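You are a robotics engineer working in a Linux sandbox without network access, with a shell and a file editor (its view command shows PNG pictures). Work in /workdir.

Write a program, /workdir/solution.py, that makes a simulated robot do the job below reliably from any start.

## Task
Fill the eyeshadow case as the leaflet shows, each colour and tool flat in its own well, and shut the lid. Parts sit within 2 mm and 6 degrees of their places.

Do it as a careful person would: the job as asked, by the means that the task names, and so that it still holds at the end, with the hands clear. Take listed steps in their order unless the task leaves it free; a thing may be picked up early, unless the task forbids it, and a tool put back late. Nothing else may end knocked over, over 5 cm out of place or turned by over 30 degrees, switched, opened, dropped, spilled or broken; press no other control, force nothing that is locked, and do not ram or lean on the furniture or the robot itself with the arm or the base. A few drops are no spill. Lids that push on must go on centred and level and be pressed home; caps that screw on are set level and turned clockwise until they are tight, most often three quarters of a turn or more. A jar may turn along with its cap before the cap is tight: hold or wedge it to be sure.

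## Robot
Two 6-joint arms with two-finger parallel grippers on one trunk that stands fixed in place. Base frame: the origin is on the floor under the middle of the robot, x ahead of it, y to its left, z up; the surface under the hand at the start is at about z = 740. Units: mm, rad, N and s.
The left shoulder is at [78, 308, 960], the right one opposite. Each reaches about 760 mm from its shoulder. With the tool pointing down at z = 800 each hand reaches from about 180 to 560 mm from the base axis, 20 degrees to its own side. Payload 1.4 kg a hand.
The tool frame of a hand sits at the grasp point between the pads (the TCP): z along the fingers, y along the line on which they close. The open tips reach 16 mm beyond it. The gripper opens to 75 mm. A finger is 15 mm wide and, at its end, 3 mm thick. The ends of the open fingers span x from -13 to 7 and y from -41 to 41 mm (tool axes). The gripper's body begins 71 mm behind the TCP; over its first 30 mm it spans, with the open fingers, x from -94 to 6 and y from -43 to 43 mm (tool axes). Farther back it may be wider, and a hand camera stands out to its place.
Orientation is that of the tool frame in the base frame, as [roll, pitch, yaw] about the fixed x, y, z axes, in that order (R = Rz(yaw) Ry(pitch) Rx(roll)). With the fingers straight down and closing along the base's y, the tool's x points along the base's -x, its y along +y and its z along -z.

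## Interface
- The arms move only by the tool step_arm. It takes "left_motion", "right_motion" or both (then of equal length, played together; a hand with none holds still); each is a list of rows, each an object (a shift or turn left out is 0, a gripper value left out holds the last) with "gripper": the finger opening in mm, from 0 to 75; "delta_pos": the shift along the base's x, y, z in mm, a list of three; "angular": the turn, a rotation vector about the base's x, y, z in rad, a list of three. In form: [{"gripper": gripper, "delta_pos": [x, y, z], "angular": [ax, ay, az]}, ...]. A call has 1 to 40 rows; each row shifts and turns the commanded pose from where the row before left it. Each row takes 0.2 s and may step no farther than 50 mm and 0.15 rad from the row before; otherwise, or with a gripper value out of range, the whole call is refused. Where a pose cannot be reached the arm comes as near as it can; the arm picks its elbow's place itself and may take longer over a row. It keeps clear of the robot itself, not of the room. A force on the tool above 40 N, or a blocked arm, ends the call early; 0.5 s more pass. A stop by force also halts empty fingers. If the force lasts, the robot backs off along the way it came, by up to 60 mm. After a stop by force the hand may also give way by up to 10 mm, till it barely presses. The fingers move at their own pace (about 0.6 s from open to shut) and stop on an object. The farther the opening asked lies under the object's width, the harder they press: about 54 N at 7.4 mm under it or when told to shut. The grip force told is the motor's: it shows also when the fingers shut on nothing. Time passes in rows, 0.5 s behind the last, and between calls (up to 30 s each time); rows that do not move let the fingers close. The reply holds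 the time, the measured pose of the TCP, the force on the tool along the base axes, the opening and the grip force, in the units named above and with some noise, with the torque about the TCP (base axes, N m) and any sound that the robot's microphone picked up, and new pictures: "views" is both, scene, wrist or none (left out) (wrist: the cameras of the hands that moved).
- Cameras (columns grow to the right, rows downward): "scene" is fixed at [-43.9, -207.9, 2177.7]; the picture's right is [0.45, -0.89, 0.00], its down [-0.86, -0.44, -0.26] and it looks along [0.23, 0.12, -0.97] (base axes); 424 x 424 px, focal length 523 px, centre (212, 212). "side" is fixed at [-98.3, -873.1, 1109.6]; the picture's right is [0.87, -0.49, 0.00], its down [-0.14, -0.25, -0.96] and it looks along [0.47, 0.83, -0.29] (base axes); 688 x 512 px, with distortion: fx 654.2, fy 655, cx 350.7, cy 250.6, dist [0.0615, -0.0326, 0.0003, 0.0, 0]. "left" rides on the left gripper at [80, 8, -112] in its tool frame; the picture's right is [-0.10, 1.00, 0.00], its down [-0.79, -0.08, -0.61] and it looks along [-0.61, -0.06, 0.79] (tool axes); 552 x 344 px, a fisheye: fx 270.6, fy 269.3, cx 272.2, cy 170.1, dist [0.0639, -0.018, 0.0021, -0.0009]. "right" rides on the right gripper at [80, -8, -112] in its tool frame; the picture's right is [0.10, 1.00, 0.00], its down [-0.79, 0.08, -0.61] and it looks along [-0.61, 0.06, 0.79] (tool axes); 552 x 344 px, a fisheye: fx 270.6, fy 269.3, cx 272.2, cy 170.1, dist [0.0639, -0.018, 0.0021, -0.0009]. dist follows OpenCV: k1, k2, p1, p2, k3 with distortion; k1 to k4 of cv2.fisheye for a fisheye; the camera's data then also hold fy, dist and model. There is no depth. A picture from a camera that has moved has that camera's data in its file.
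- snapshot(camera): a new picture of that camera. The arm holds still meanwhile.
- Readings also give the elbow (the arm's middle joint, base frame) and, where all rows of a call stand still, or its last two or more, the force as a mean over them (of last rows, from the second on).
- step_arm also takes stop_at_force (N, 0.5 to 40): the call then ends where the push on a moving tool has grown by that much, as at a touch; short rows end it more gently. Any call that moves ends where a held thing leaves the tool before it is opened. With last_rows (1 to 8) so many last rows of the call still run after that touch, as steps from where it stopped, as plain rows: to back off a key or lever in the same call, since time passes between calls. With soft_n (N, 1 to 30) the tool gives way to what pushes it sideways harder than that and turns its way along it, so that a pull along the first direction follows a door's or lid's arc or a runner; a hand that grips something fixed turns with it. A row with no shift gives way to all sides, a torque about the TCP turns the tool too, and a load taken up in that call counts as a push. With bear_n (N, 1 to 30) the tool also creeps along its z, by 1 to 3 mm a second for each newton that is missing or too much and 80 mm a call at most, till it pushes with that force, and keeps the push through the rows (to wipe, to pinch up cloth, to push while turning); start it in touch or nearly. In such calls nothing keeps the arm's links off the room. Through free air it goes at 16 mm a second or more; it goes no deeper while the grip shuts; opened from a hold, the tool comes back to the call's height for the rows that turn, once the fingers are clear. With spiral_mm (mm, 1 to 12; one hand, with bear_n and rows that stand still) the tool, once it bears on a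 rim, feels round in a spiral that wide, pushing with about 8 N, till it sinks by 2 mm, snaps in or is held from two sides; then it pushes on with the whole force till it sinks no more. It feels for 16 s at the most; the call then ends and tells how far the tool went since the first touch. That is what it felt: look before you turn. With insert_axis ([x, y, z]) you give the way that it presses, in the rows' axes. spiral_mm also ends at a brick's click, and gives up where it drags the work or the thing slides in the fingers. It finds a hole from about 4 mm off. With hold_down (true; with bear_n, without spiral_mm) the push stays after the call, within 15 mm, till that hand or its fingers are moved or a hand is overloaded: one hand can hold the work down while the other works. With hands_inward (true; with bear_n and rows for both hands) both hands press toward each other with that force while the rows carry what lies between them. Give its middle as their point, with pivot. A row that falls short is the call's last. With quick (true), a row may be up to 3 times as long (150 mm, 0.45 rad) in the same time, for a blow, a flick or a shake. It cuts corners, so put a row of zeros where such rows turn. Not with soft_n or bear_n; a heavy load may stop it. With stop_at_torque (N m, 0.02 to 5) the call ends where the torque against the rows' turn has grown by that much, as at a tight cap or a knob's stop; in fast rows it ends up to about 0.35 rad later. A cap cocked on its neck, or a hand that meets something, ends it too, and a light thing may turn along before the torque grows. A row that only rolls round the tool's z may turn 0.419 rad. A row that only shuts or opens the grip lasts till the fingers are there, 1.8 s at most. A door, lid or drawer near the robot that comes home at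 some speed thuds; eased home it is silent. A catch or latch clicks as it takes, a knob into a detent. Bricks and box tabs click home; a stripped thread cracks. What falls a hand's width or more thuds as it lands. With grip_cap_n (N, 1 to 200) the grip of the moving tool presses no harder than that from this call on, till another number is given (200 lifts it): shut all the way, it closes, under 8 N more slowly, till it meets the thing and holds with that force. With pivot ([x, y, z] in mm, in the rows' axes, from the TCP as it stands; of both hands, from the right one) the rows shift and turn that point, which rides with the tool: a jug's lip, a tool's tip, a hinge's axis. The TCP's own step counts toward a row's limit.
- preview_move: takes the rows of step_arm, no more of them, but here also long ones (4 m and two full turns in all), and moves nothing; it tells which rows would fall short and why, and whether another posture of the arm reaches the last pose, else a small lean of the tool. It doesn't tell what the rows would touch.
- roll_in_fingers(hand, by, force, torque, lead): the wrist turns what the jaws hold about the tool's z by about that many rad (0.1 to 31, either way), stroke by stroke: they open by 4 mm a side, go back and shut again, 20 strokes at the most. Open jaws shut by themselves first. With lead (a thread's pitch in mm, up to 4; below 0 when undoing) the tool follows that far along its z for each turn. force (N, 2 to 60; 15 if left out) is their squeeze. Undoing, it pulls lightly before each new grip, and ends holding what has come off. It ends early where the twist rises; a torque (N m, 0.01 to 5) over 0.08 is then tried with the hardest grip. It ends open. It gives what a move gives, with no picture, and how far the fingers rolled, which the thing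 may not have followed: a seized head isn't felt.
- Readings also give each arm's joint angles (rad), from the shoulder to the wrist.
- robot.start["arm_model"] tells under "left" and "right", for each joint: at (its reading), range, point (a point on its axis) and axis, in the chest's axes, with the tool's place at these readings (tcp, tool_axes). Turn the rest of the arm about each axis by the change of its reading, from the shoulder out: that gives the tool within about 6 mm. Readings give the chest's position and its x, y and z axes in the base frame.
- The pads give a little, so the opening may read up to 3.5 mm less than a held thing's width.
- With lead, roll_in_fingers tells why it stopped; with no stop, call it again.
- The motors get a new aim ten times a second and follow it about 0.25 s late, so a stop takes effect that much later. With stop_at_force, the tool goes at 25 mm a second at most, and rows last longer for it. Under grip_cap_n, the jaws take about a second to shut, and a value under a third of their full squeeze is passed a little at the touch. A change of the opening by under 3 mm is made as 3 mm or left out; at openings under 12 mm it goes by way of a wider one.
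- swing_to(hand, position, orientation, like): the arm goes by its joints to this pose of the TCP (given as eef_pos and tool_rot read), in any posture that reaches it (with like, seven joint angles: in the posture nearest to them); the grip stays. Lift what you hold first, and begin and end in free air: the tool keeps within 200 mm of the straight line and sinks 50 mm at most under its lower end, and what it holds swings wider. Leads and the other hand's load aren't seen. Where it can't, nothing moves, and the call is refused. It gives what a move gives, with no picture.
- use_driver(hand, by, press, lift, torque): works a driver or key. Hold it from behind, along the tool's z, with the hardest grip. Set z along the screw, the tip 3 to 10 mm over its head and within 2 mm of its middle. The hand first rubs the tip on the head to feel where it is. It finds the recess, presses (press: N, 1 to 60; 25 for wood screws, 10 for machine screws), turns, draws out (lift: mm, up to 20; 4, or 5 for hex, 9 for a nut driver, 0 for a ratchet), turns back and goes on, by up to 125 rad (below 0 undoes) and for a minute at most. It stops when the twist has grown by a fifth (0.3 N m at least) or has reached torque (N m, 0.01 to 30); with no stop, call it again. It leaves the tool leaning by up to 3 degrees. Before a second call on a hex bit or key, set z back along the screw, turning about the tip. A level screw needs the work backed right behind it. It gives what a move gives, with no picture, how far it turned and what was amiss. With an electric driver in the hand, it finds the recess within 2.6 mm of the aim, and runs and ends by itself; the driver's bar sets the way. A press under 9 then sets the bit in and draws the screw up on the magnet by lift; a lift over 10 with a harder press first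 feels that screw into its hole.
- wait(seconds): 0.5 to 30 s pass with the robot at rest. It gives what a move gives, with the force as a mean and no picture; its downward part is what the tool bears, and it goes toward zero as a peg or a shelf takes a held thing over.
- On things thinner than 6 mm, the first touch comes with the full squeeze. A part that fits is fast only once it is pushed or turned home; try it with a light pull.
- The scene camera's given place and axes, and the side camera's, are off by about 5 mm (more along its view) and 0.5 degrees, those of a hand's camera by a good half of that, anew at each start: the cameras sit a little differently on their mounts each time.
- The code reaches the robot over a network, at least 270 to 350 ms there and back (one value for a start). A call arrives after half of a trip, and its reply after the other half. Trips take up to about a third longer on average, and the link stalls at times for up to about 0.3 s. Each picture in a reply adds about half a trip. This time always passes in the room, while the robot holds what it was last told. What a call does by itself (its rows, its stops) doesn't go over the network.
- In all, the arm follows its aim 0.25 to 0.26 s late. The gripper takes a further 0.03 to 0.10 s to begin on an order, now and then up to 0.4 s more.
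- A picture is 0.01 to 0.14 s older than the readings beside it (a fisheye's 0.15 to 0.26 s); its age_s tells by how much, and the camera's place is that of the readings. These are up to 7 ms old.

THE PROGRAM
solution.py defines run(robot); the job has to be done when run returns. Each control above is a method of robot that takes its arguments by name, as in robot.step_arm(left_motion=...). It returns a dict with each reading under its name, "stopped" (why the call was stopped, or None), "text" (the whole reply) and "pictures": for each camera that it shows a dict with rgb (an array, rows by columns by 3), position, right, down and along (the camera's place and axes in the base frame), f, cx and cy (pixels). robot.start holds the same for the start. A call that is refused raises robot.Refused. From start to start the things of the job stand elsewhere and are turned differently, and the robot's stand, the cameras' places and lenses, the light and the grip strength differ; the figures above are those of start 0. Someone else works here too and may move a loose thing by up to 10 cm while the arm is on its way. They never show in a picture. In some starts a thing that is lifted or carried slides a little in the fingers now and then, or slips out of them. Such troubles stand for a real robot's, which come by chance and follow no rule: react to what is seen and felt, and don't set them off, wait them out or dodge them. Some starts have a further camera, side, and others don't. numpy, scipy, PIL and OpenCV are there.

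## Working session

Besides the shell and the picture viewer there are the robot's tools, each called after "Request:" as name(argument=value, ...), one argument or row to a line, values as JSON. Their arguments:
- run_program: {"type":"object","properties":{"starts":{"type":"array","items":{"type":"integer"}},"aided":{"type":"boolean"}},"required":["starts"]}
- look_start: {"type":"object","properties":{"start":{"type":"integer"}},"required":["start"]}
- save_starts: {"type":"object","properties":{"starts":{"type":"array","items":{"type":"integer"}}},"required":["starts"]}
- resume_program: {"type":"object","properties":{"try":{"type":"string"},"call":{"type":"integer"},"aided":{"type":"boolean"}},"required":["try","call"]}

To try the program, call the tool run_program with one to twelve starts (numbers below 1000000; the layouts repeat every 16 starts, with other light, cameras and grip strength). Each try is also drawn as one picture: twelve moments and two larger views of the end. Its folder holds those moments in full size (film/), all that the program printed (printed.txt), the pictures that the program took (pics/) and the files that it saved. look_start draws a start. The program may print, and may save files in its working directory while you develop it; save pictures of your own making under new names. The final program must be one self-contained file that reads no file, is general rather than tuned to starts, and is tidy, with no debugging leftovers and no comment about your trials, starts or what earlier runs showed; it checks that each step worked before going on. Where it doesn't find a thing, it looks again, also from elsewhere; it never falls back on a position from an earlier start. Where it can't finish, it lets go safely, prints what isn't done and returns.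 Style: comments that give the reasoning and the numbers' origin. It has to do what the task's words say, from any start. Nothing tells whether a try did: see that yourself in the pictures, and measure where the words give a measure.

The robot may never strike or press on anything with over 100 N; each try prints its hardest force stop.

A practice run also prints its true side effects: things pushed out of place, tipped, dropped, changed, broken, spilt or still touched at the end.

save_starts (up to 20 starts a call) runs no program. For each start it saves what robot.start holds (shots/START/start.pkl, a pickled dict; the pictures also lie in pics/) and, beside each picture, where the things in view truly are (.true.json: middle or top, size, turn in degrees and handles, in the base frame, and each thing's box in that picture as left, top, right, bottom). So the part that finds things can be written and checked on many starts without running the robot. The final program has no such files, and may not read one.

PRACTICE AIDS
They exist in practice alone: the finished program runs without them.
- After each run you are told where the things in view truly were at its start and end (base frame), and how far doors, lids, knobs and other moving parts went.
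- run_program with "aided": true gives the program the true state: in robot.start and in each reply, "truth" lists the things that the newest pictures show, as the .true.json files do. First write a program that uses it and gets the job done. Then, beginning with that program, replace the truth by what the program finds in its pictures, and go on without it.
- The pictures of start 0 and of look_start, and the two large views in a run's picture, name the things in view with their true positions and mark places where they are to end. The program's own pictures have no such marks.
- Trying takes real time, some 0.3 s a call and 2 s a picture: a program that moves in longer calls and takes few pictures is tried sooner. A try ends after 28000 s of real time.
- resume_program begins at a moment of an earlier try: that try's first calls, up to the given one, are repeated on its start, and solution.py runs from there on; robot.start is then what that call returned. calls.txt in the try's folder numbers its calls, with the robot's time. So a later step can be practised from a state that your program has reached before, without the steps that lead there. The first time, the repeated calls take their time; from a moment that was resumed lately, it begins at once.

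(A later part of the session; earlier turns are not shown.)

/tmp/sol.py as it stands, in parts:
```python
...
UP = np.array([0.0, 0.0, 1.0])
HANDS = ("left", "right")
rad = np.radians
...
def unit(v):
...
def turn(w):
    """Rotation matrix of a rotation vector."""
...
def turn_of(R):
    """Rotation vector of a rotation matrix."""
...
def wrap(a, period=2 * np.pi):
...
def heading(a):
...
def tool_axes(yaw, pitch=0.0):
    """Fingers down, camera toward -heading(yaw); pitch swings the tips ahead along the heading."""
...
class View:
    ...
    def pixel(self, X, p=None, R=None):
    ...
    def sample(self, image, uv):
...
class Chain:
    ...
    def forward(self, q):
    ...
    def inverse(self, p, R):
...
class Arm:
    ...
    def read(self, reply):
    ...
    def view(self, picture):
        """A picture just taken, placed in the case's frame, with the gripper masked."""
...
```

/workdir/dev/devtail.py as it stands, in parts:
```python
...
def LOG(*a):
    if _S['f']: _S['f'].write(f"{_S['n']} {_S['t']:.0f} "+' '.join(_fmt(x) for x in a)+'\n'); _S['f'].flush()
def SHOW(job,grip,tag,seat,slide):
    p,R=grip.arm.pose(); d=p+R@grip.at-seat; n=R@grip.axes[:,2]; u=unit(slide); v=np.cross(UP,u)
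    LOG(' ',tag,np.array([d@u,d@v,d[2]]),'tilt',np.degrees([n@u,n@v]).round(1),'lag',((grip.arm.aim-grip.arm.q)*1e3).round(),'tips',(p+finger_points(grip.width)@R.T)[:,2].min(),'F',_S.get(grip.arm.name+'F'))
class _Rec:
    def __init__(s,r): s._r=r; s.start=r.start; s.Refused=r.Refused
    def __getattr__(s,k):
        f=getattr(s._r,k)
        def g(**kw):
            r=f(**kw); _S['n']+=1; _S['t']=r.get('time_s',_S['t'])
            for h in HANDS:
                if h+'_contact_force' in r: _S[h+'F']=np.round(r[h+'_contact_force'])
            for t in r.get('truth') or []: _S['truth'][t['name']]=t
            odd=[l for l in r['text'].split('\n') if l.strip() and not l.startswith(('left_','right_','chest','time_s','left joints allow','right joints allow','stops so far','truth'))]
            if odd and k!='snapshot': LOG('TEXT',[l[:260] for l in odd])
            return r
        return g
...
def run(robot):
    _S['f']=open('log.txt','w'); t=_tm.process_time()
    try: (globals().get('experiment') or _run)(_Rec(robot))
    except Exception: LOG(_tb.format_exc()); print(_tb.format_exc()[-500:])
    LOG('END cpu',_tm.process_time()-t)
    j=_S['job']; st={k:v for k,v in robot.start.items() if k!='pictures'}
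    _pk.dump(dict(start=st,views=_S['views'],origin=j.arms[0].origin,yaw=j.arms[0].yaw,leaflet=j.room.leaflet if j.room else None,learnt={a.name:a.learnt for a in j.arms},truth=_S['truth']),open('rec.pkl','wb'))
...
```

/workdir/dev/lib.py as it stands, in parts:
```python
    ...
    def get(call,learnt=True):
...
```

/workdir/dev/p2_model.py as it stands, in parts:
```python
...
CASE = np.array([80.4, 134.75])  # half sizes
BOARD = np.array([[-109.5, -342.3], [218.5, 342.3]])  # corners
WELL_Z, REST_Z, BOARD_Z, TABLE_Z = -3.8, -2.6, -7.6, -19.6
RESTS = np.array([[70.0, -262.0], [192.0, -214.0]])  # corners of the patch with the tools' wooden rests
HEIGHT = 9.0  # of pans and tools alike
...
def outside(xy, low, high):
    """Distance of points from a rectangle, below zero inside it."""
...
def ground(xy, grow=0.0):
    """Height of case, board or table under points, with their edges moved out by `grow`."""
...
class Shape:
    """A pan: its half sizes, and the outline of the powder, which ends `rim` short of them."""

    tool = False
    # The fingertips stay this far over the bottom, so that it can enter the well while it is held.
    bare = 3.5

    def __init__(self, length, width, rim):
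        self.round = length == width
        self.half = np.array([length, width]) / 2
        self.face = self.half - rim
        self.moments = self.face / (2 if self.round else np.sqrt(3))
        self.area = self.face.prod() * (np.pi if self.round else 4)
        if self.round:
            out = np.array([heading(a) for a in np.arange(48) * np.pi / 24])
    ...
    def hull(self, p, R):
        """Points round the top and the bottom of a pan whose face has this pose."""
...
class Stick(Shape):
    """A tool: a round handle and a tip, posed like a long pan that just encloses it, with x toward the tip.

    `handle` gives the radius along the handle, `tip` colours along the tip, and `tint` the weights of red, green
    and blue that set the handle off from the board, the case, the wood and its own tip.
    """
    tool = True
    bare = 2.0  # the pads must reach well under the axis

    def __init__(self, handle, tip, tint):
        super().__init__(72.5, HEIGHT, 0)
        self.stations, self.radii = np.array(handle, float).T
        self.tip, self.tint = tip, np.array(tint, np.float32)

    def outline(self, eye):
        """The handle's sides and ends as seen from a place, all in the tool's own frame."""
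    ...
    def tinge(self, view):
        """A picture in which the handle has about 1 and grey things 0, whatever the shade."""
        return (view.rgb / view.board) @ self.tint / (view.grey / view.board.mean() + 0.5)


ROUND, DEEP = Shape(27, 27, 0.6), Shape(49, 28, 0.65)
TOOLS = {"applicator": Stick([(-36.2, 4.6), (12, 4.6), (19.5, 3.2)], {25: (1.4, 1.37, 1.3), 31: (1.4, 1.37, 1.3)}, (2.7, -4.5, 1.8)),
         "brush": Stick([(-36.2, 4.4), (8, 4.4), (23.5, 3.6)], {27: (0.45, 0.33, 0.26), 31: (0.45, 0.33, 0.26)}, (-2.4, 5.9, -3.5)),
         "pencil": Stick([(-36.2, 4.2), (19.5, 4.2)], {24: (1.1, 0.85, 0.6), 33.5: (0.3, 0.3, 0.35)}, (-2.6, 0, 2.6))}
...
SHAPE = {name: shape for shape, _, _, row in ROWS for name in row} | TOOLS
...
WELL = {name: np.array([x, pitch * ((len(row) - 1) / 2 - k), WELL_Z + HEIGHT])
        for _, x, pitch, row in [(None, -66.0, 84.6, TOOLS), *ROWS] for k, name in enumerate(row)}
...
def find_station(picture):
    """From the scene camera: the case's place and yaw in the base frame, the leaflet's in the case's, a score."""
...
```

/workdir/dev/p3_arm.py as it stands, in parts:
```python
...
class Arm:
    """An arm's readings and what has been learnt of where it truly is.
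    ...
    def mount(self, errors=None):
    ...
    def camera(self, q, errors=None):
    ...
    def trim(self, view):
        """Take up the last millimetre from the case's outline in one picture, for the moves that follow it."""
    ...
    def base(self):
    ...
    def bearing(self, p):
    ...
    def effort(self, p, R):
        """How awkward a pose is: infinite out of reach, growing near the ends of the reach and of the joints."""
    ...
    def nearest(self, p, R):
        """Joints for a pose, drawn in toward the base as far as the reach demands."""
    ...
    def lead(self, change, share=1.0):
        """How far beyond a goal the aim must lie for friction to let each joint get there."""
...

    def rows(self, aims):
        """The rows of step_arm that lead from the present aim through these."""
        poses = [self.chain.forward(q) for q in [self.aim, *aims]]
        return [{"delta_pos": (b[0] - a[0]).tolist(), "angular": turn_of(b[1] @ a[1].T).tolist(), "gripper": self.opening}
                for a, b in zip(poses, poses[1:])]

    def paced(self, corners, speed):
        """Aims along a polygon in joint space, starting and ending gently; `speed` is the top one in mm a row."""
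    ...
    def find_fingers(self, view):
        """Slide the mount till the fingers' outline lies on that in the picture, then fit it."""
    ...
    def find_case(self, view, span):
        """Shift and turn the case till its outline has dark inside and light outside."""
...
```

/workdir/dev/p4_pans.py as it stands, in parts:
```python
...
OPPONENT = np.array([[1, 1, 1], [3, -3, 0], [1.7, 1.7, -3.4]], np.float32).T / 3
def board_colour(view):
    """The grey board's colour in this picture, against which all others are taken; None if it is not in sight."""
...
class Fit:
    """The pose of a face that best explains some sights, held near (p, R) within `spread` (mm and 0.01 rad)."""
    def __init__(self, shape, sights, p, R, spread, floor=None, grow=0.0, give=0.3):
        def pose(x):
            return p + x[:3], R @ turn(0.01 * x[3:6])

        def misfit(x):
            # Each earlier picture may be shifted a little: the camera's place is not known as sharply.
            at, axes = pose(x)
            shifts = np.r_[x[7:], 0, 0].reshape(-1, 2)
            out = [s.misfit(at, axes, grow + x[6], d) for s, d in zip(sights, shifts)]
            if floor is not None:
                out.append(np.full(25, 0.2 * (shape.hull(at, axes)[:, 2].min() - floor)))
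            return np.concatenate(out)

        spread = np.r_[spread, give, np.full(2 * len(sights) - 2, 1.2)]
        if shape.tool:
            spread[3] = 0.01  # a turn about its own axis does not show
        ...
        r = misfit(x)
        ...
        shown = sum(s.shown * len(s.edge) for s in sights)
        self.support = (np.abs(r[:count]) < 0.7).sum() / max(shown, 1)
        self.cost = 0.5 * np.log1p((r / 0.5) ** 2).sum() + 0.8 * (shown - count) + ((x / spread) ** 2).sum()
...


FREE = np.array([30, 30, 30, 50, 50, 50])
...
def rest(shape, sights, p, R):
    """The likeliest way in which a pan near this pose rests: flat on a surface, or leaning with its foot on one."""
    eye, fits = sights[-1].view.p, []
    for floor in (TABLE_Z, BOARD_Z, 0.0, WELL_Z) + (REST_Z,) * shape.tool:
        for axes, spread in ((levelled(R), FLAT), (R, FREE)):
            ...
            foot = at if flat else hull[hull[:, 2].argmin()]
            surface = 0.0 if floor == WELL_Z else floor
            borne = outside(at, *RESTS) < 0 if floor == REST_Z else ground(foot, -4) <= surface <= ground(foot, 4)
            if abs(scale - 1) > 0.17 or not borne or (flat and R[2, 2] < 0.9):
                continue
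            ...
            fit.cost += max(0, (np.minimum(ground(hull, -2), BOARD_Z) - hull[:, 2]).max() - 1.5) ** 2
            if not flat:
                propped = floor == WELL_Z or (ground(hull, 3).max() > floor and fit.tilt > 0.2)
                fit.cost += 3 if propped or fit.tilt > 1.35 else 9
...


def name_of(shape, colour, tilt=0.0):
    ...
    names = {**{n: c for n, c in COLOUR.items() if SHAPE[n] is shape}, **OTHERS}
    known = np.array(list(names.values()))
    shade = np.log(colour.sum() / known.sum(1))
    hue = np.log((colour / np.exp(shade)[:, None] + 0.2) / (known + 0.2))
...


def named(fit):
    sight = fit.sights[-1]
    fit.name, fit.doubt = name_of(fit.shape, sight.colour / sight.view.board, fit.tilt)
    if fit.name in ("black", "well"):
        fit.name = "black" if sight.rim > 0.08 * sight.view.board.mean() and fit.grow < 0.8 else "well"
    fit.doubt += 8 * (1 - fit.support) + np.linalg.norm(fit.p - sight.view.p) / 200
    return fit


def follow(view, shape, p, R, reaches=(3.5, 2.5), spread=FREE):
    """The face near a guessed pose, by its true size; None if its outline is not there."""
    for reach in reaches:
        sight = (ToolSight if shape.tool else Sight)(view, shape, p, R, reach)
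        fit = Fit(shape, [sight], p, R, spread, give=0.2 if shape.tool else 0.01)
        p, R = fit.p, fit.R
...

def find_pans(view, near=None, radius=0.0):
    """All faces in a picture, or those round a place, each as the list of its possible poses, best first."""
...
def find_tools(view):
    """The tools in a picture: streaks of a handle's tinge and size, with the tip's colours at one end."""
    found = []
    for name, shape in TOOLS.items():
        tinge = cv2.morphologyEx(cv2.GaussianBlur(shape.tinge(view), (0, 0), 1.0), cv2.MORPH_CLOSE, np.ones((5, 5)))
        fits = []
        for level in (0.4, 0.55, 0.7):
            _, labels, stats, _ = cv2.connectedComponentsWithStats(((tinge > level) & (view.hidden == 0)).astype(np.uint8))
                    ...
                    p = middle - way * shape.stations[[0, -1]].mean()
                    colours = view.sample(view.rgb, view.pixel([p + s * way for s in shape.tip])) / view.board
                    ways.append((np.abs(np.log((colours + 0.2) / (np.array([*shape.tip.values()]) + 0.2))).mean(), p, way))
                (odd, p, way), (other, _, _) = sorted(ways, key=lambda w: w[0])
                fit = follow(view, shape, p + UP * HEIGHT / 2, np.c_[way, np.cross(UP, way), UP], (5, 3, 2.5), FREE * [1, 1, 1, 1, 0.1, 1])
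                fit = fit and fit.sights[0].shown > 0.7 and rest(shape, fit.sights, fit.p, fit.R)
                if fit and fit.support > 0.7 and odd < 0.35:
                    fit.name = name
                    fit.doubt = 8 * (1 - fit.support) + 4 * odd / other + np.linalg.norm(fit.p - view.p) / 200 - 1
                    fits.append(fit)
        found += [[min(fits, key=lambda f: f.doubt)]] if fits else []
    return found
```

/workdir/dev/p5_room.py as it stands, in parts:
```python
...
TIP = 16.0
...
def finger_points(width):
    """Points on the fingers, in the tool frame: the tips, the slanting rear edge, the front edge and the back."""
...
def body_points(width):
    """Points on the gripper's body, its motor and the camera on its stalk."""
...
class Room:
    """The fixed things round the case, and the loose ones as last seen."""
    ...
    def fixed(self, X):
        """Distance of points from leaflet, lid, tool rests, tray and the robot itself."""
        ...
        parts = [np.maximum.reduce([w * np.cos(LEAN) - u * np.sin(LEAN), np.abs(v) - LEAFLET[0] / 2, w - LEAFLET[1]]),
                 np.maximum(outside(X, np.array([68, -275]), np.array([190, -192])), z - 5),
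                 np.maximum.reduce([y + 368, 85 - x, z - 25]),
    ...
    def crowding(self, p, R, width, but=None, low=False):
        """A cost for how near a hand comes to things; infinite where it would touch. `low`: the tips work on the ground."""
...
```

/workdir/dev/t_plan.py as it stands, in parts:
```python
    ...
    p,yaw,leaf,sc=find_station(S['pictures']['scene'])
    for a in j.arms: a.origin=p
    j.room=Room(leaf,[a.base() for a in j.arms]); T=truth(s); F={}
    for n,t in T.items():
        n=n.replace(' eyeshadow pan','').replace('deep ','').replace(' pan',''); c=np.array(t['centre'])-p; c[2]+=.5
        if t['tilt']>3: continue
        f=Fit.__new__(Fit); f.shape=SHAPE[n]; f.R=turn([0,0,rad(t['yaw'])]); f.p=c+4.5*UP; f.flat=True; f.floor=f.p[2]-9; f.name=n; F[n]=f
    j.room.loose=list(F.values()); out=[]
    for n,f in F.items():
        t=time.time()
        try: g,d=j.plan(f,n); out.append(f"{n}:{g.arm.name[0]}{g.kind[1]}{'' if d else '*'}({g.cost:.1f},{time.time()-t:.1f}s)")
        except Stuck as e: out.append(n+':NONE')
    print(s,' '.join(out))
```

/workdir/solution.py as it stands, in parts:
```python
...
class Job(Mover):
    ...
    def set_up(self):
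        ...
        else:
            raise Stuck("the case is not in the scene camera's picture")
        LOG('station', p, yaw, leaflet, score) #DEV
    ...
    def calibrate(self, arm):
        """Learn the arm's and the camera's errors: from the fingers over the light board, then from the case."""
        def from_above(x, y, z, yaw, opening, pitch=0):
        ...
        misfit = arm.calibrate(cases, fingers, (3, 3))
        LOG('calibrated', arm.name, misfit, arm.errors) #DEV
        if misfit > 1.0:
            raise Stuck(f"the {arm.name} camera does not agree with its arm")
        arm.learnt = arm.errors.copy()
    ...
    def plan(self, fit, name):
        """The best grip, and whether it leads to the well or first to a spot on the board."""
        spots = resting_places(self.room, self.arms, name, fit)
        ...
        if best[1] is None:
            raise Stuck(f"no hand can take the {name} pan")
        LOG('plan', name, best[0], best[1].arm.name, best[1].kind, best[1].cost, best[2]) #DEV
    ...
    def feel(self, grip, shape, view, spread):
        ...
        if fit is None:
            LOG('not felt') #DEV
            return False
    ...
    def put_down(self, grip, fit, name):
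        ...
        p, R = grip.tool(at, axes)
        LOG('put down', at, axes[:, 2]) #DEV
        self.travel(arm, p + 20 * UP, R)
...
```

View /workdir/v/a.png

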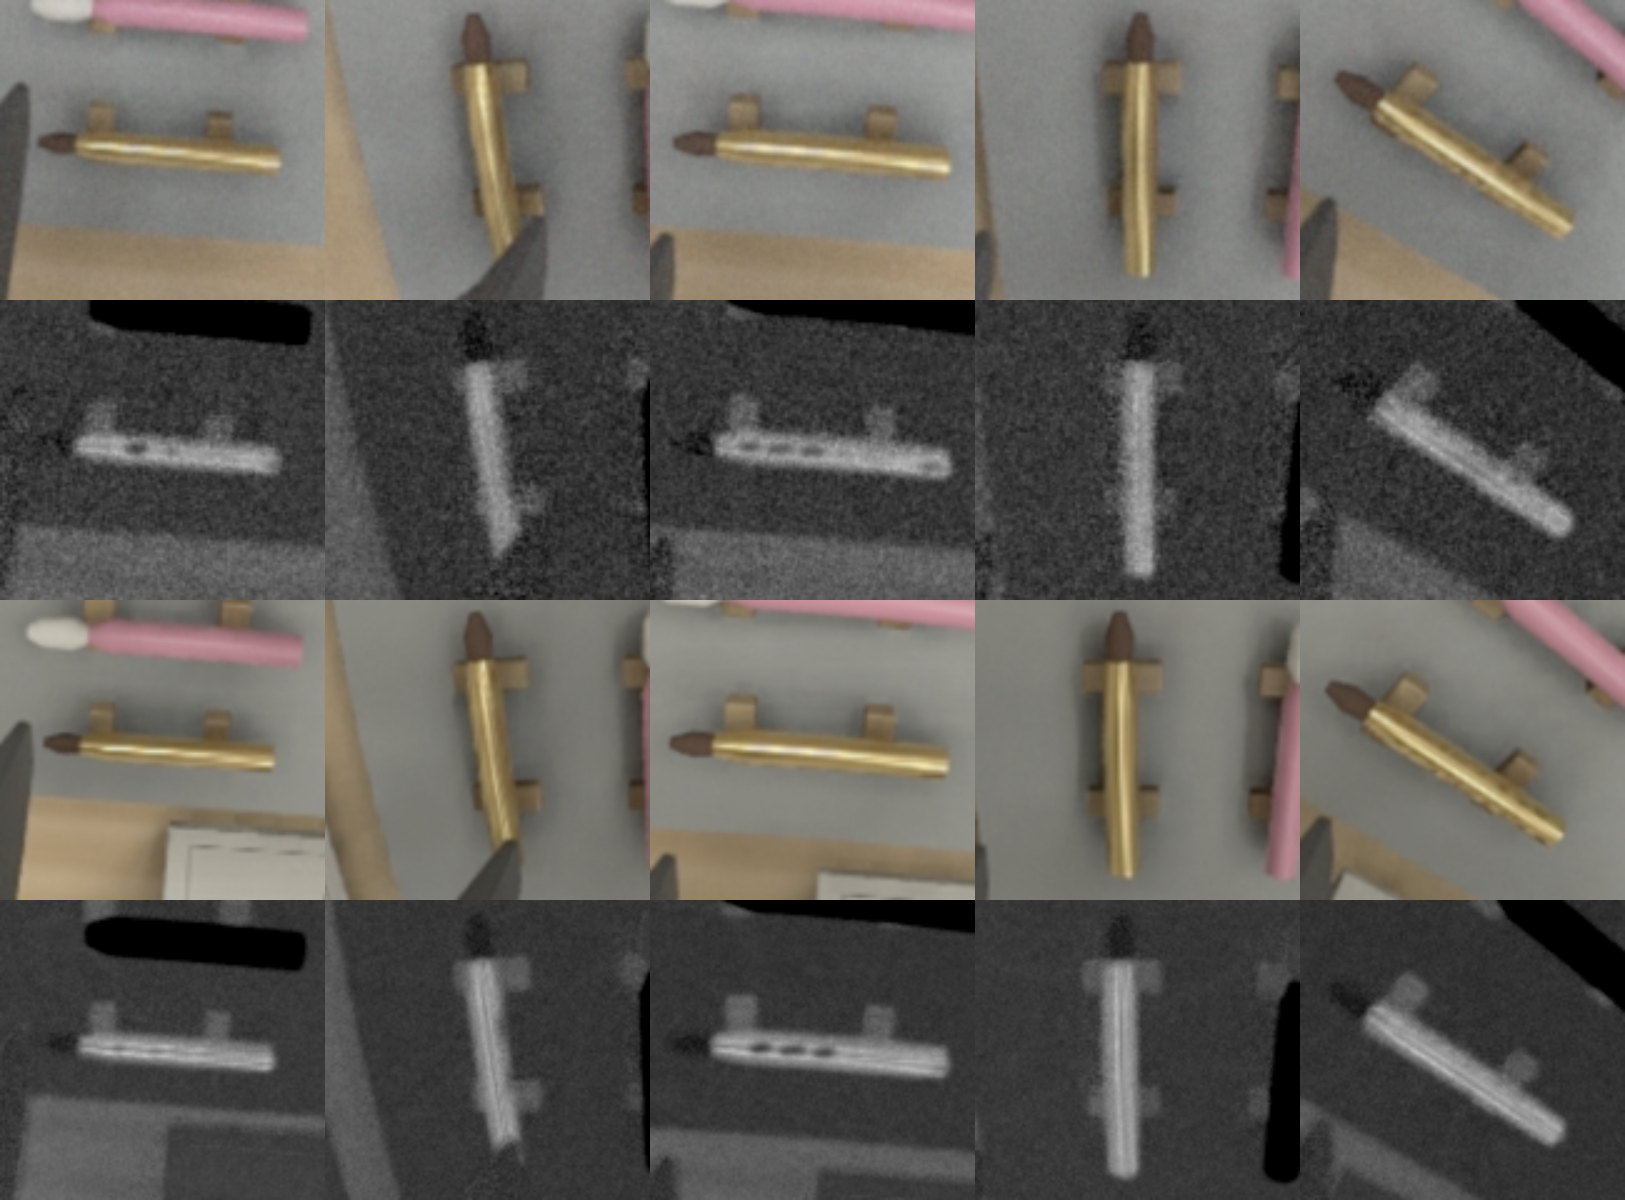

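```bash
cd /workdir/dev && python3 - <<'E'
s=open('p2_model.py').read()
a=s.index('TOOLS = {'); b=s.index('\n\n',a)
s=s[:a]+'''TOOLS = {"applicator": Stick([(-36.4, 4.65), (13, 4.75), (19.7, 3.3)], (2.7, -4.5, 1.8)),
         "brush": Stick([(-36.4, 4.2), (8, 4.2), (24, 3.4)], (-1.4, 5.2, -3.8)),
         "pencil": Stick([(-36.3, 4.1), (19.5, 4.1)], (-2.6, 0, 2.6))}'''+s[b:]
s=s.replace('''    `handle` gives the radius along the handle, `tip` colours along the tip, and `tint` the weights of red, green
    and blue that set the handle off from the board, the case, the wood and its own tip.
''','''    `handle` gives the radius along the handle, and `tint` the weights of red, green and blue that set it off
    from the board, the case, the wood and its own tip.
''')
s=s.replace('def __init__(self, handle, tip, tint):','def __init__(self, handle, tint):').replace('self.tip, self.tint = tip, np.array(tint, np.float32)','self.tint = np.array(tint, np.float32)')
s=s.replace('''        return (view.rgb / view.board) @ self.tint / (view.grey / view.board.mean() + 0.5)''','''        return cv2.GaussianBlur((view.rgb / view.board) @ self.tint / (view.grey / view.board.mean() + 0.5), (0, 0), 0.8)''')
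open('p2_model.py','w').write(s)
s=open('p4_pans.py').read()
s=s.replace("cv2.morphologyEx(cv2.GaussianBlur(shape.tinge(view), (0, 0), 1.0), cv2.MORPH_CLOSE, np.ones((5, 5)))","cv2.morphologyEx(shape.tinge(view), cv2.MORPH_CLOSE, np.ones((5, 5)))")
a=s.index("                    colours = view.sample"); b=s.index("                fit = follow(view, shape, p + UP")
s=s[:a]+'''                    beyond = p + np.arange(26, 35, 2.0)[:, None, None] * way + np.array([[0], [-7], [7]]) * np.cross(UP, way)
                    shade = np.log(np.maximum(view.sample(view.rgb, view.pixel(beyond)), 0) / view.board + 0.2)
                    ways.append((np.linalg.norm((shade[:, 1:] - shade[:, :1]) @ OPPONENT, axis=2).min(1).mean(), p, way))
                (butt, _, _), (tip, p, way) = sorted(ways, key=lambda w: w[0])
'''+s[b:]
s=s.replace("if fit and fit.support > 0.7 and odd < 0.35:","if fit and fit.support > 0.7 and tip > 0.1:")
s=s.replace("4 * odd / other +","4 * butt / tip +")
s=s.replace("with the tip's colours at one end","with something that stands out beyond one end")
s=s.replace("self.support = (np.abs(r[:count]) < 0.7).sum()","self.support = (np.abs(r[:count]) < (1.2 if shape.tool else 0.7)).sum()")
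s=s.replace("(0.4, 0.55, 0.7)","(0.42, 0.58, 0.74)")
open('p4_pans.py','w').write(s)
E
python3 t_tool.py
```

```text
009_start1 14 0.24 app [ 133.2 -236.1    6.1] -89.8 fl-3F g0.05 s1.00 d0.3 | bru [ 177.7 -236.6    6.8] -90.7 fl-3F g0.18 s1.00 d0.4
009_start1 15 0.03 
009_start1 16 0.27 app [ 136.1 -237.6    1.1] -90.5 fl-8F g0.03 s1.00 d1.6 | bru [ 180.5 -237.1    1.4] -90.8 fl-8F g0.32 s1.00 d1.9 | pen [  90.4 -238.2    1.1] -90.0 fl-8F g0.01 s1.00 d1.1
009_start1 17 0.39 app [ 131.1 -236.4    6.3] -90.1 fl-3F g-0.09 s1.00 d0.1 | bru [ 175.3 -236.9    7. ] -90.9 fl-3F g-0.04 s0.95 d0.7 | pen [  85.7 -236.6    6.5] -90.1 fl-3F g0.01 s1.00 d-0.0
009_start1 18 0.39 app [ 130.9 -235.8    6.4] -89.9 fl-3F g-0.01 s1.00 d0.7 | bru [ 175.8 -236.4    7.2] -89.2 fl-3F g0.10 s0.95 d0.7 | pen [  85.5 -235.4    6.1] -90.0 fl-3F g0.08 s1.00 d0.1
009_start1 19 0.26 app [ 136.1 -233.3    1.4] -90.2 fl-8F g-0.00 s1.00 d0.8 | pen [  86.2 -236.4    6.6] -89.9 fl-3F g-0.04 s1.00 d0.0
009_start1 20 0.38 app [ 132.7 -236.9    6.5] -90.1 fl-3F g0.01 s1.00 d0.0 | bru [ 177.8 -237.2    7. ] -89.7 fl-3F g0.05 s0.98 d0.5 | pen [  87.4 -237.2    6.7] -89.9 fl-3F g0.03 s1.00 d-0.0
009_start1 21 0.31 app [ 131.8 -235.8    6.8] -89.6 fl-3F g0.04 s0.98 d0.2 | pen [  86.1 -235.6    6.6] -89.8 fl-3F g0.04 s1.00 d0.1
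009_start1 22 0.26 app [ 132.3 -236.5    6.9] -89.6 fl-3F g-0.05 s1.00 d0.1 | pen [  87.  -236.4    6.6] -89.7 fl-3F g0.04 s1.00 d-0.1
009_start1 23 0.22 app [ 132.1 -236.7    6.7] -89.9 fl-3F g-0.11 s1.00 d-0.2 | bru [ 177.1 -236.9    6.9] -89.7 fl-3F g0.09 s0.93 d0.7
009_start1 24 0.39 app [ 132.6 -236.     6.7] -89.4 fl-3F g0.04 s0.97 d0.4 | bru [ 178.2 -236.5    7.2] -90.1 fl-3F g0.05 s0.98 d0.3 | pen [  86.9 -235.9    6.6] -89.7 fl-3F g-0.03 s1.00 d0.1
009_start1 25 0.27 app [ 133.7 -236.8    7.2] -89.8 fl-3F g-0.05 s1.00 d-0.1 | bru [ 179.4 -236.8    7.2] -89.4 fl-3F g0.29 s0.95 d0.5
009_start9 14 0.18 app [ 131.  -236.4    6.5] -90.0 fl-3F g-0.15 s1.00 d0.1 | bru [ 175.4 -236.7    6.9] -90.8 fl-3F g0.00 s1.00 d0.3
009_start9 15 0.04 
009_start9 16 0.23 app [ 135.2 -238.2    1.1] -90.0 fl-8F g0.09 s1.00 d1.5 | pen [  89.6 -239.     1.1] -89.9 fl-8F g0.02 s1.00 d1.0
009_start9 17 0.35 app [ 132.1 -236.5    6.7] -90.1 fl-3F g-0.06 s1.00 d0.1 | bru [ 176.6 -237.3    7.3] -90.7 fl-3F g-0.02 s0.98 d0.5 | pen [  86.6 -236.8    7.1] -90.1 fl-3F g0.05 s1.00 d-0.0
009_start9 18 0.38 app [ 131.6 -236.3    6.4] -90.0 fl-3F g-0.01 s1.00 d0.5 | bru [ 176.6 -237.     7.3] -88.8 fl-3F g-0.00 s0.88 d1.2 | pen [  86.2 -236.1    6.6] -89.8 fl-3F g0.09 s1.00 d-0.0
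009_start9 19 0.26 app [ 136.4 -233.4    1.4] -90.1 fl-8F g-0.01 s1.00 d0.3 | pen [  86.3 -236.8    6.7] -89.8 fl-3F g0.01 s1.00 d0.0
009_start9 20 0.35 app [ 131.4 -237.3    6.7] -89.9 fl-3F g-0.15 s1.00 d-0.0 | bru [ 175.6 -237.6    7.1] -90.6 fl-3F g-0.03 s0.95 d0.6 | pen [  86.2 -237.4    6.8] -89.9 fl-3F g0.06 s1.00 d-0.2
009_start9 21 0.44 app [ 131.7 -236.6    6.8] -89.8 fl-3F g0.05 s1.00 d0.0 | bru [ 177.2 -223.     6.5] 89.9 fl-3F g0.18 s0.80 d5.3 | pen [  86.  -236.4    6.5] -89.9 fl-3F g0.07 s1.00 d0.1
009_start9 22 0.34 app [ 132.2 -237.     7. ] -89.7 fl-3F g-0.07 s1.00 d0.0 | pen [  86.8 -236.8    6.8] -89.8 fl-3F g0.07 s1.00 d-0.1
009_start9 23 0.23 app [ 132.4 -237.4    7.3] -89.9 fl-3F g-0.08 s1.00 d-0.2 | bru [ 177.5 -237.7    7.3] -89.4 fl-3F g0.16 s0.90 d0.9
009_start9 24 0.33 app [ 137.3 -235.9    7.1] -89.9 fl-3F g0.10 s1.00 d0.1 | bru [ 183.3 -236.5    7.3] -89.8 fl-3F g0.20 s0.90 d0.9 | pen [  91.2 -235.8    7. ] -90.0 fl-3F g0.08 s1.00 d0.0
009_start9 25 0.25 app [ 137.2 -237.     7.5] -89.6 fl-3F g-0.01 s1.00 d-0.2 | bru [ 183.  -237.4    7.6] -88.8 fl-3F g0.27 s0.86 d1.4
applicator 15
 side [-0.21 -0.15 -0.08 -0.03  0.   -0.03  0.09  0.22  0.02 -0.09 -0.04 -0.07 -0.09 -0.1  -0.03 -0.29]
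 ends [ 0.    0.09  0.1   0.06 -0.01 -0.    0.04  0.03  0.02 -0.  ] [0.09 0.1  0.12 0.13 0.15 0.1  0.09 0.08 0.09 0.11]
brush 10
 side [-0.09 -0.11 -0.06  0.05 -0.01 -0.03  0.3   0.06  0.21  0.03  0.11  0.16  0.29  0.31  0.27 -0.09]
 ends [0.56 0.7  0.61 0.44 0.05 0.22 0.3  0.46 0.51 0.11] [0.2  0.22 0.24 0.37 0.38 0.15 0.13 0.21 0.14 0.24]
pencil 14
 side [-0.11 -0.06 -0.02 -0.01  0.04  0.07  0.12  0.11  0.03  0.02 -0.02  0.03  0.04  0.06  0.08  0.15]
 ends [0.03 0.07 0.13 0.08 0.01 0.03 0.06 0.12 0.09 0.05] [0.07 0.07 0.07 0.06 0.08 0.07 0.08 0.07 0.08 0.06]
```

```bash
cd /workdir/dev && python3 - <<'E'
s=open('p2_model.py').read()
s=s.replace("Stick([(-36.4, 4.2), (8, 4.2), (24, 3.4)]","Stick([(-36.3, 4.2), (10, 4.3), (25, 3.6)]")
s=s.replace("-3.8, -2.6, -7.6","-3.8, -2.3, -7.6")
s=s.replace("RESTS = np.array([[70.0, -262.0], [192.0, -214.0]])  # corners of the patch with the tools' wooden rests",
 "RESTS = np.array([[75.0, -259.0], [189.0, -215.0]])  # corners of the patch with the tools' two rows of wooden rests")
s=s.replace('''    # The fingertips stay this far over the bottom, so that it can enter the well while it is held.
    bare = 3.5
''','''    # The fingertips stay `bare` over the bottom, so that it can enter the well while it is held; on their way
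    # down they are `slack` wider than it.
    bare, slack = 3.5, 15.0
''')
s=s.replace("    bare = 2.0  # the pads must reach well under the axis","    bare, slack = 2.0, 11.0  # the pads must reach well under the axis")
open('p2_model.py','w').write(s)

s=open('p4_pans.py').read()
s=s.replace("fit = fit and fit.sights[0].shown > 0.7 and rest(","fit = fit and fit.sights[0].shown > 0.93 and rest(")
s=s.replace('''    for floor in (TABLE_Z, BOARD_Z, 0.0, WELL_Z) + (REST_Z,) * shape.tool:''','''    for floor in (TABLE_Z, BOARD_Z, 0.0, WELL_Z, WELL_Z + HEIGHT) + (REST_Z,) * shape.tool:''')
s=s.replace('''            surface = 0.0 if floor == WELL_Z else floor
''','''            surface = 0.0 if floor > BOARD_Z else floor
''')
s=s.replace('''            if not flat:
                propped = floor == WELL_Z or''','''            # It seldom lies on top of others, or on the board among the rests.
            fit.cost += 6 * (floor > 0) + 4 * (shape.tool and floor == BOARD_Z and outside(at, *RESTS) < 0)
            if not flat:
                propped = floor > BOARD_Z or''')
s=s.replace('''def follow(view, shape, p, R, reaches=(3.5, 2.5), spread=FREE):
    """The face near a guessed pose, by its true size; None if its outline is not there."""''','''def follow(view, shape, p, R, reaches=(3.5, 2.5), spread=FREE, give=0.01):
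    """The thing near a guessed pose, with an outline true to size within `give`; None if that is not there."""''')
s=s.replace("give=0.2 if shape.tool else 0.01)","give=0.2 if shape.tool else give)")
s=s.replace('''def named(fit):
    sight = fit.sights[-1]
''','''def named(fit):
    sight = fit.sights[-1]
    if fit.shape.tool:
        fit.name = next(name for name in TOOLS if TOOLS[name] is fit.shape)
        fit.doubt = 8 * (1 - fit.support) + np.linalg.norm(fit.p - sight.view.p) / 200
        return fit
''')
s=s.replace('''                    fit.name = name
                    fit.doubt = 8 * (1 - fit.support) + 4 * butt / tip + np.linalg.norm(fit.p - view.p) / 200 - 1
                    fits.append(fit)
''','''                    fits.append(named(fit))
                    fit.doubt += 4 * butt / tip
''')
s=s.replace("    for name, shape in TOOLS.items():\n        tinge","    for shape in TOOLS.values():\n        tinge")
s=s.replace('''    known = np.array(list(names.values()))
''','''    known, colour = np.array(list(names.values())), np.maximum(colour, 0.01)
''')
open('p4_pans.py','w').write(s)

s=open('p5_room.py').read()
s=s.replace("np.maximum(outside(X, np.array([68, -275]), np.array([190, -192])), z - 5),",
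 "np.maximum.reduce([outside(X, *RESTS), 14 - np.abs(y - RESTS[:, 1].mean()), z - 1]),")
open('p5_room.py','w').write(s)

s=open('p3_arm.py').read()
s=s.replace('''    def rows(self, aims):
        """The rows of step_arm that lead from the present aim through these."""
        poses = [self.chain.forward(q) for q in [self.aim, *aims]]
        return [{"delta_pos": (b[0] - a[0]).tolist(), "angular": turn_of(b[1] @ a[1].T).tolist(), "gripper": self.opening}
                for a, b in zip(poses, poses[1:])]
''','''    def rows(self, aims, opening):
        """Pairs of an aim and the row of step_arm that leads to it, within the joints' range and a row's limits."""
        low = self.chain.range[:, 0] + [0.02, 0.02, 0.06, 0.02, 0.02, 0.02]
        last, pose, pairs = self.aim, self.chain.forward(self.aim), []
        for goal in np.clip(aims, low, self.chain.range[:, 1] - 0.02):
            p, R = self.chain.forward(goal)
            count = max(np.linalg.norm(p - pose[0]) / 47, np.linalg.norm(turn_of(R @ pose[1].T)) / 0.14)
            for last in np.linspace(last, goal, 2 if count <= 1 else int(1.5 * count) + 2)[1:]:
                p, R = self.chain.forward(last)
                pairs.append((last, {"delta_pos": (p - pose[0]).tolist(), "angular": turn_of(R @ pose[1].T).tolist(),
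                                     "gripper": float(opening)}))
                pose = p, R
        return pairs
''')
open('p3_arm.py','w').write(s)
E
cat > p6_move.py <<'E'


# ---------------------------------------------------------------- moving

class Stuck(Exception):
    """A step cannot be done from where things are."""


class Mover:
    """The two arms, moved one at a time while the other waits at its side of the table."""

    def __init__(self, robot):
        self.robot = robot
        self.arms = [Arm(name, robot.start) for name in HANDS]
        self.room, self.busy, self.reply = None, None, robot.start

    def send(self, arm, aims=(), still=0, opening=None, learn=0.25, **options):
        """Run the arm through these aims, then `still` rows with a new opening if given. False if it ended early."""
        aims, before = list(aims), arm.q
        pairs = arm.rows(aims, arm.opening) if aims else []
        arm.opening = arm.opening if opening is None else float(np.clip(opening, 0, 75))
        pairs += [(pairs[-1][0] if pairs else arm.aim, {"gripper": arm.opening})] * still
        for k in range(0, len(pairs), 40):
            self.reply = self.robot.step_arm(**{arm.name + "_motion": [row for _, row in pairs[k:k + 40]]}, **options)
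            for each in self.arms:
                each.read(self.reply)
            # After a stop, or a row that fell short, the robot counts the next shift from where the tool is.
            if self.reply["stopped"] or "out of reach" in self.reply["text"]:
                LOG('STOPPED', self.reply["stopped"]) #DEV
                arm.aim = arm.motors.copy()
                return False
            arm.aim = pairs[k:k + 40][-1][0]
        # A joint that has just moved trails its aim by its friction.
        lag = arm.aim - arm.motors
        for k, way in enumerate((-1, 1)):
            fresh = (way * (arm.q - before) > 0.004) & (way * lag > 0.1 * arm.FRICTION) & (way * lag < 2.2 * arm.FRICTION)
            arm.lag[k] += learn * fresh * (lag - arm.lag[k])
        return True

    def look(self, arm):
        """The view of a hand's camera. A picture is older than its readings, so the arm has to have stood still."""
        for _ in range(4):
            before = arm.pose()[0]
            self.send(arm, still=1, learn=0, views="wrist")
            if arm.name in self.reply["pictures"] and np.linalg.norm(arm.pose()[0] - before) < 1.0:
                break
            LOG('not still', arm.pose()[0] - before) #DEV
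        pictures = self.reply["pictures"] or self.robot.snapshot(camera=arm.name)["pictures"]
        return arm.view(pictures[arm.name])

    def grip(self, arm, opening):
        """Move the fingers alone. Their jolt shakes the joints toward the aim, so the aim is first set where they are."""
        self.send(arm, [arm.motors] * 2, still=2, opening=opening, learn=0)

    def glide(self, arm, p, R, speed=12):
        """One short move, with allowance for friction."""
        goal = arm.nearest(p, R)
        return self.send(arm, arm.paced([goal + arm.lead(goal - arm.q, 0.8)], speed), still=1)

    def settle(self, arm, p, R, beyond=0.0):
        """Come down on a pose from 7 mm over it, and go on for `beyond` mm.

        A joint that starts from rest jumps by a millimetre or two, but one that has run for a while trails its
        aim steadily. So each joint backs off and comes in from a known side, those not needed for sinking first.
        """
        goal = arm.nearest(p, R)
        down = arm.nearest(p - UP, R) - goal
        sinking = np.abs(down) > 0.0008
        way = np.where(sinking, np.sign(down), [1, 1, -1, 1, 1, 1])
        start = goal - way * np.maximum(7 * np.abs(down), 0.006 + 2 * arm.PLAY)
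        ahead, behind = (np.where(sense * way > 0, arm.lag[1], arm.lag[0]) for sense in (1, -1))
        first = start + np.where((arm.q - start) * way < -0.002, ahead, behind)
        count = max(2, int(np.linalg.norm(arm.pose()[0] - p) / 6))
        aims = [*np.linspace(arm.aim, first, count + 1)[1:], first]
        aims += [start + (goal - start) * np.where(sinking, k / 4, min(k / 2.5, 1)) + ahead for k in (0.3, 1, 2, 3, 4)]
        aims += [goal + ahead + down * sinking * depth for depth in np.linspace(0, beyond, int(np.ceil(beyond / 1.8)) + 1)[1:]]
        if self.send(arm, aims, still=1, learn=0):
            lag = arm.aim - arm.motors
            clean = (way * lag > 0) & (way * lag < 2.5 * arm.FRICTION) & ~(sinking * (beyond > 0))
            for k, sense in enumerate((-1, 1)):
                arm.lag[k] += 0.5 * (clean & (way == sense)) * (lag - arm.lag[k])
            LOG('  settle', (arm.pose()[0] - p) @ turn([0, 0, arm.bearing(p)]), (goal - arm.q) * 1e3, (lag * 1e3).round(), sinking * way) #DEV
        return arm.pose()[0] - p

    def route(self, arm, p, R):
        """Joint poses that lead to a pose, as low as is clear: what slips out on the way should not fall far."""
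        (here, axes), goal, width = arm.pose(), arm.nearest(p, R), max(arm.width, arm.opening)
        points = np.concatenate([finger_points(width), body_points(width)])
        best = (-np.inf, None)
        for height in (-99, 33, 39, 48, 62, 90, 130, 170):
            for front in (False, True):
                ends = [(at + UP * max(0, height - at[2]), a) for at, a in ((here, axes), (p, R))]
                poses = ends[:1] + [(np.r_[min(at[0], 20), at[1:]], a) for at, a in ends if front and at[0] > 20] + ends[1:]
                corners = [arm.q] + [arm.nearest(*pose) for pose in poses] + [goal]
                way = [arm.pose(q) for a, b in zip(corners[1:-2], corners[2:-1]) for q in np.linspace(a, b, 14)]
                X = np.array([at + points @ a.T for at, a in way])
                gap = np.minimum(self.room.gap(X), X[..., 2] - ground(X, 5)).min(1)
                # The arm strays some 10 mm from a fast path; a held pan hangs 5 mm below the tips.
                spare = gap.min() - min(16, max(gap[0], 6) - 1, max(gap[-1], 6) - 1) if height < 0 else gap.min() - 16
                if spare >= 0 and (height > 0 or gap.min() > 14 or np.linalg.norm(p - here) < 25):
                    return corners[1:]
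                if gap.min() > best[0] + 2 and height > 0:
                    best = (gap.min(), corners[1:])
        LOG('tight route', best[0]) #DEV
        return best[1]

    def travel(self, arm, p, R, opening=None):
        if self.busy not in (None, arm):
            self.park(self.busy)
        self.busy = arm
        if opening is not None:
            arm.opening = float(opening)
        corners = self.route(arm, p, R)
        last = next((c for c in corners[-2::-1] if np.abs(c - corners[-1]).max() > 0.01), arm.q)
        # Coming down, the soft arm is late anyway; the allowance for friction is kept small.
        corners[-1] = corners[-1] + arm.lead(corners[-1] - last, 0.6)
        return self.send(arm, arm.paced(corners, 42), still=1)

    def park(self, arm):
        q = arm.chain.inverse(arm.chain.base * [1, 1, 0] + [170, 190 * arm.side, 930], tool_axes(0.84 * arm.side))[0]
        self.send(arm, arm.paced(self.route(arm, *arm.pose(q)) if self.room else [q], 45))
        self.busy = None

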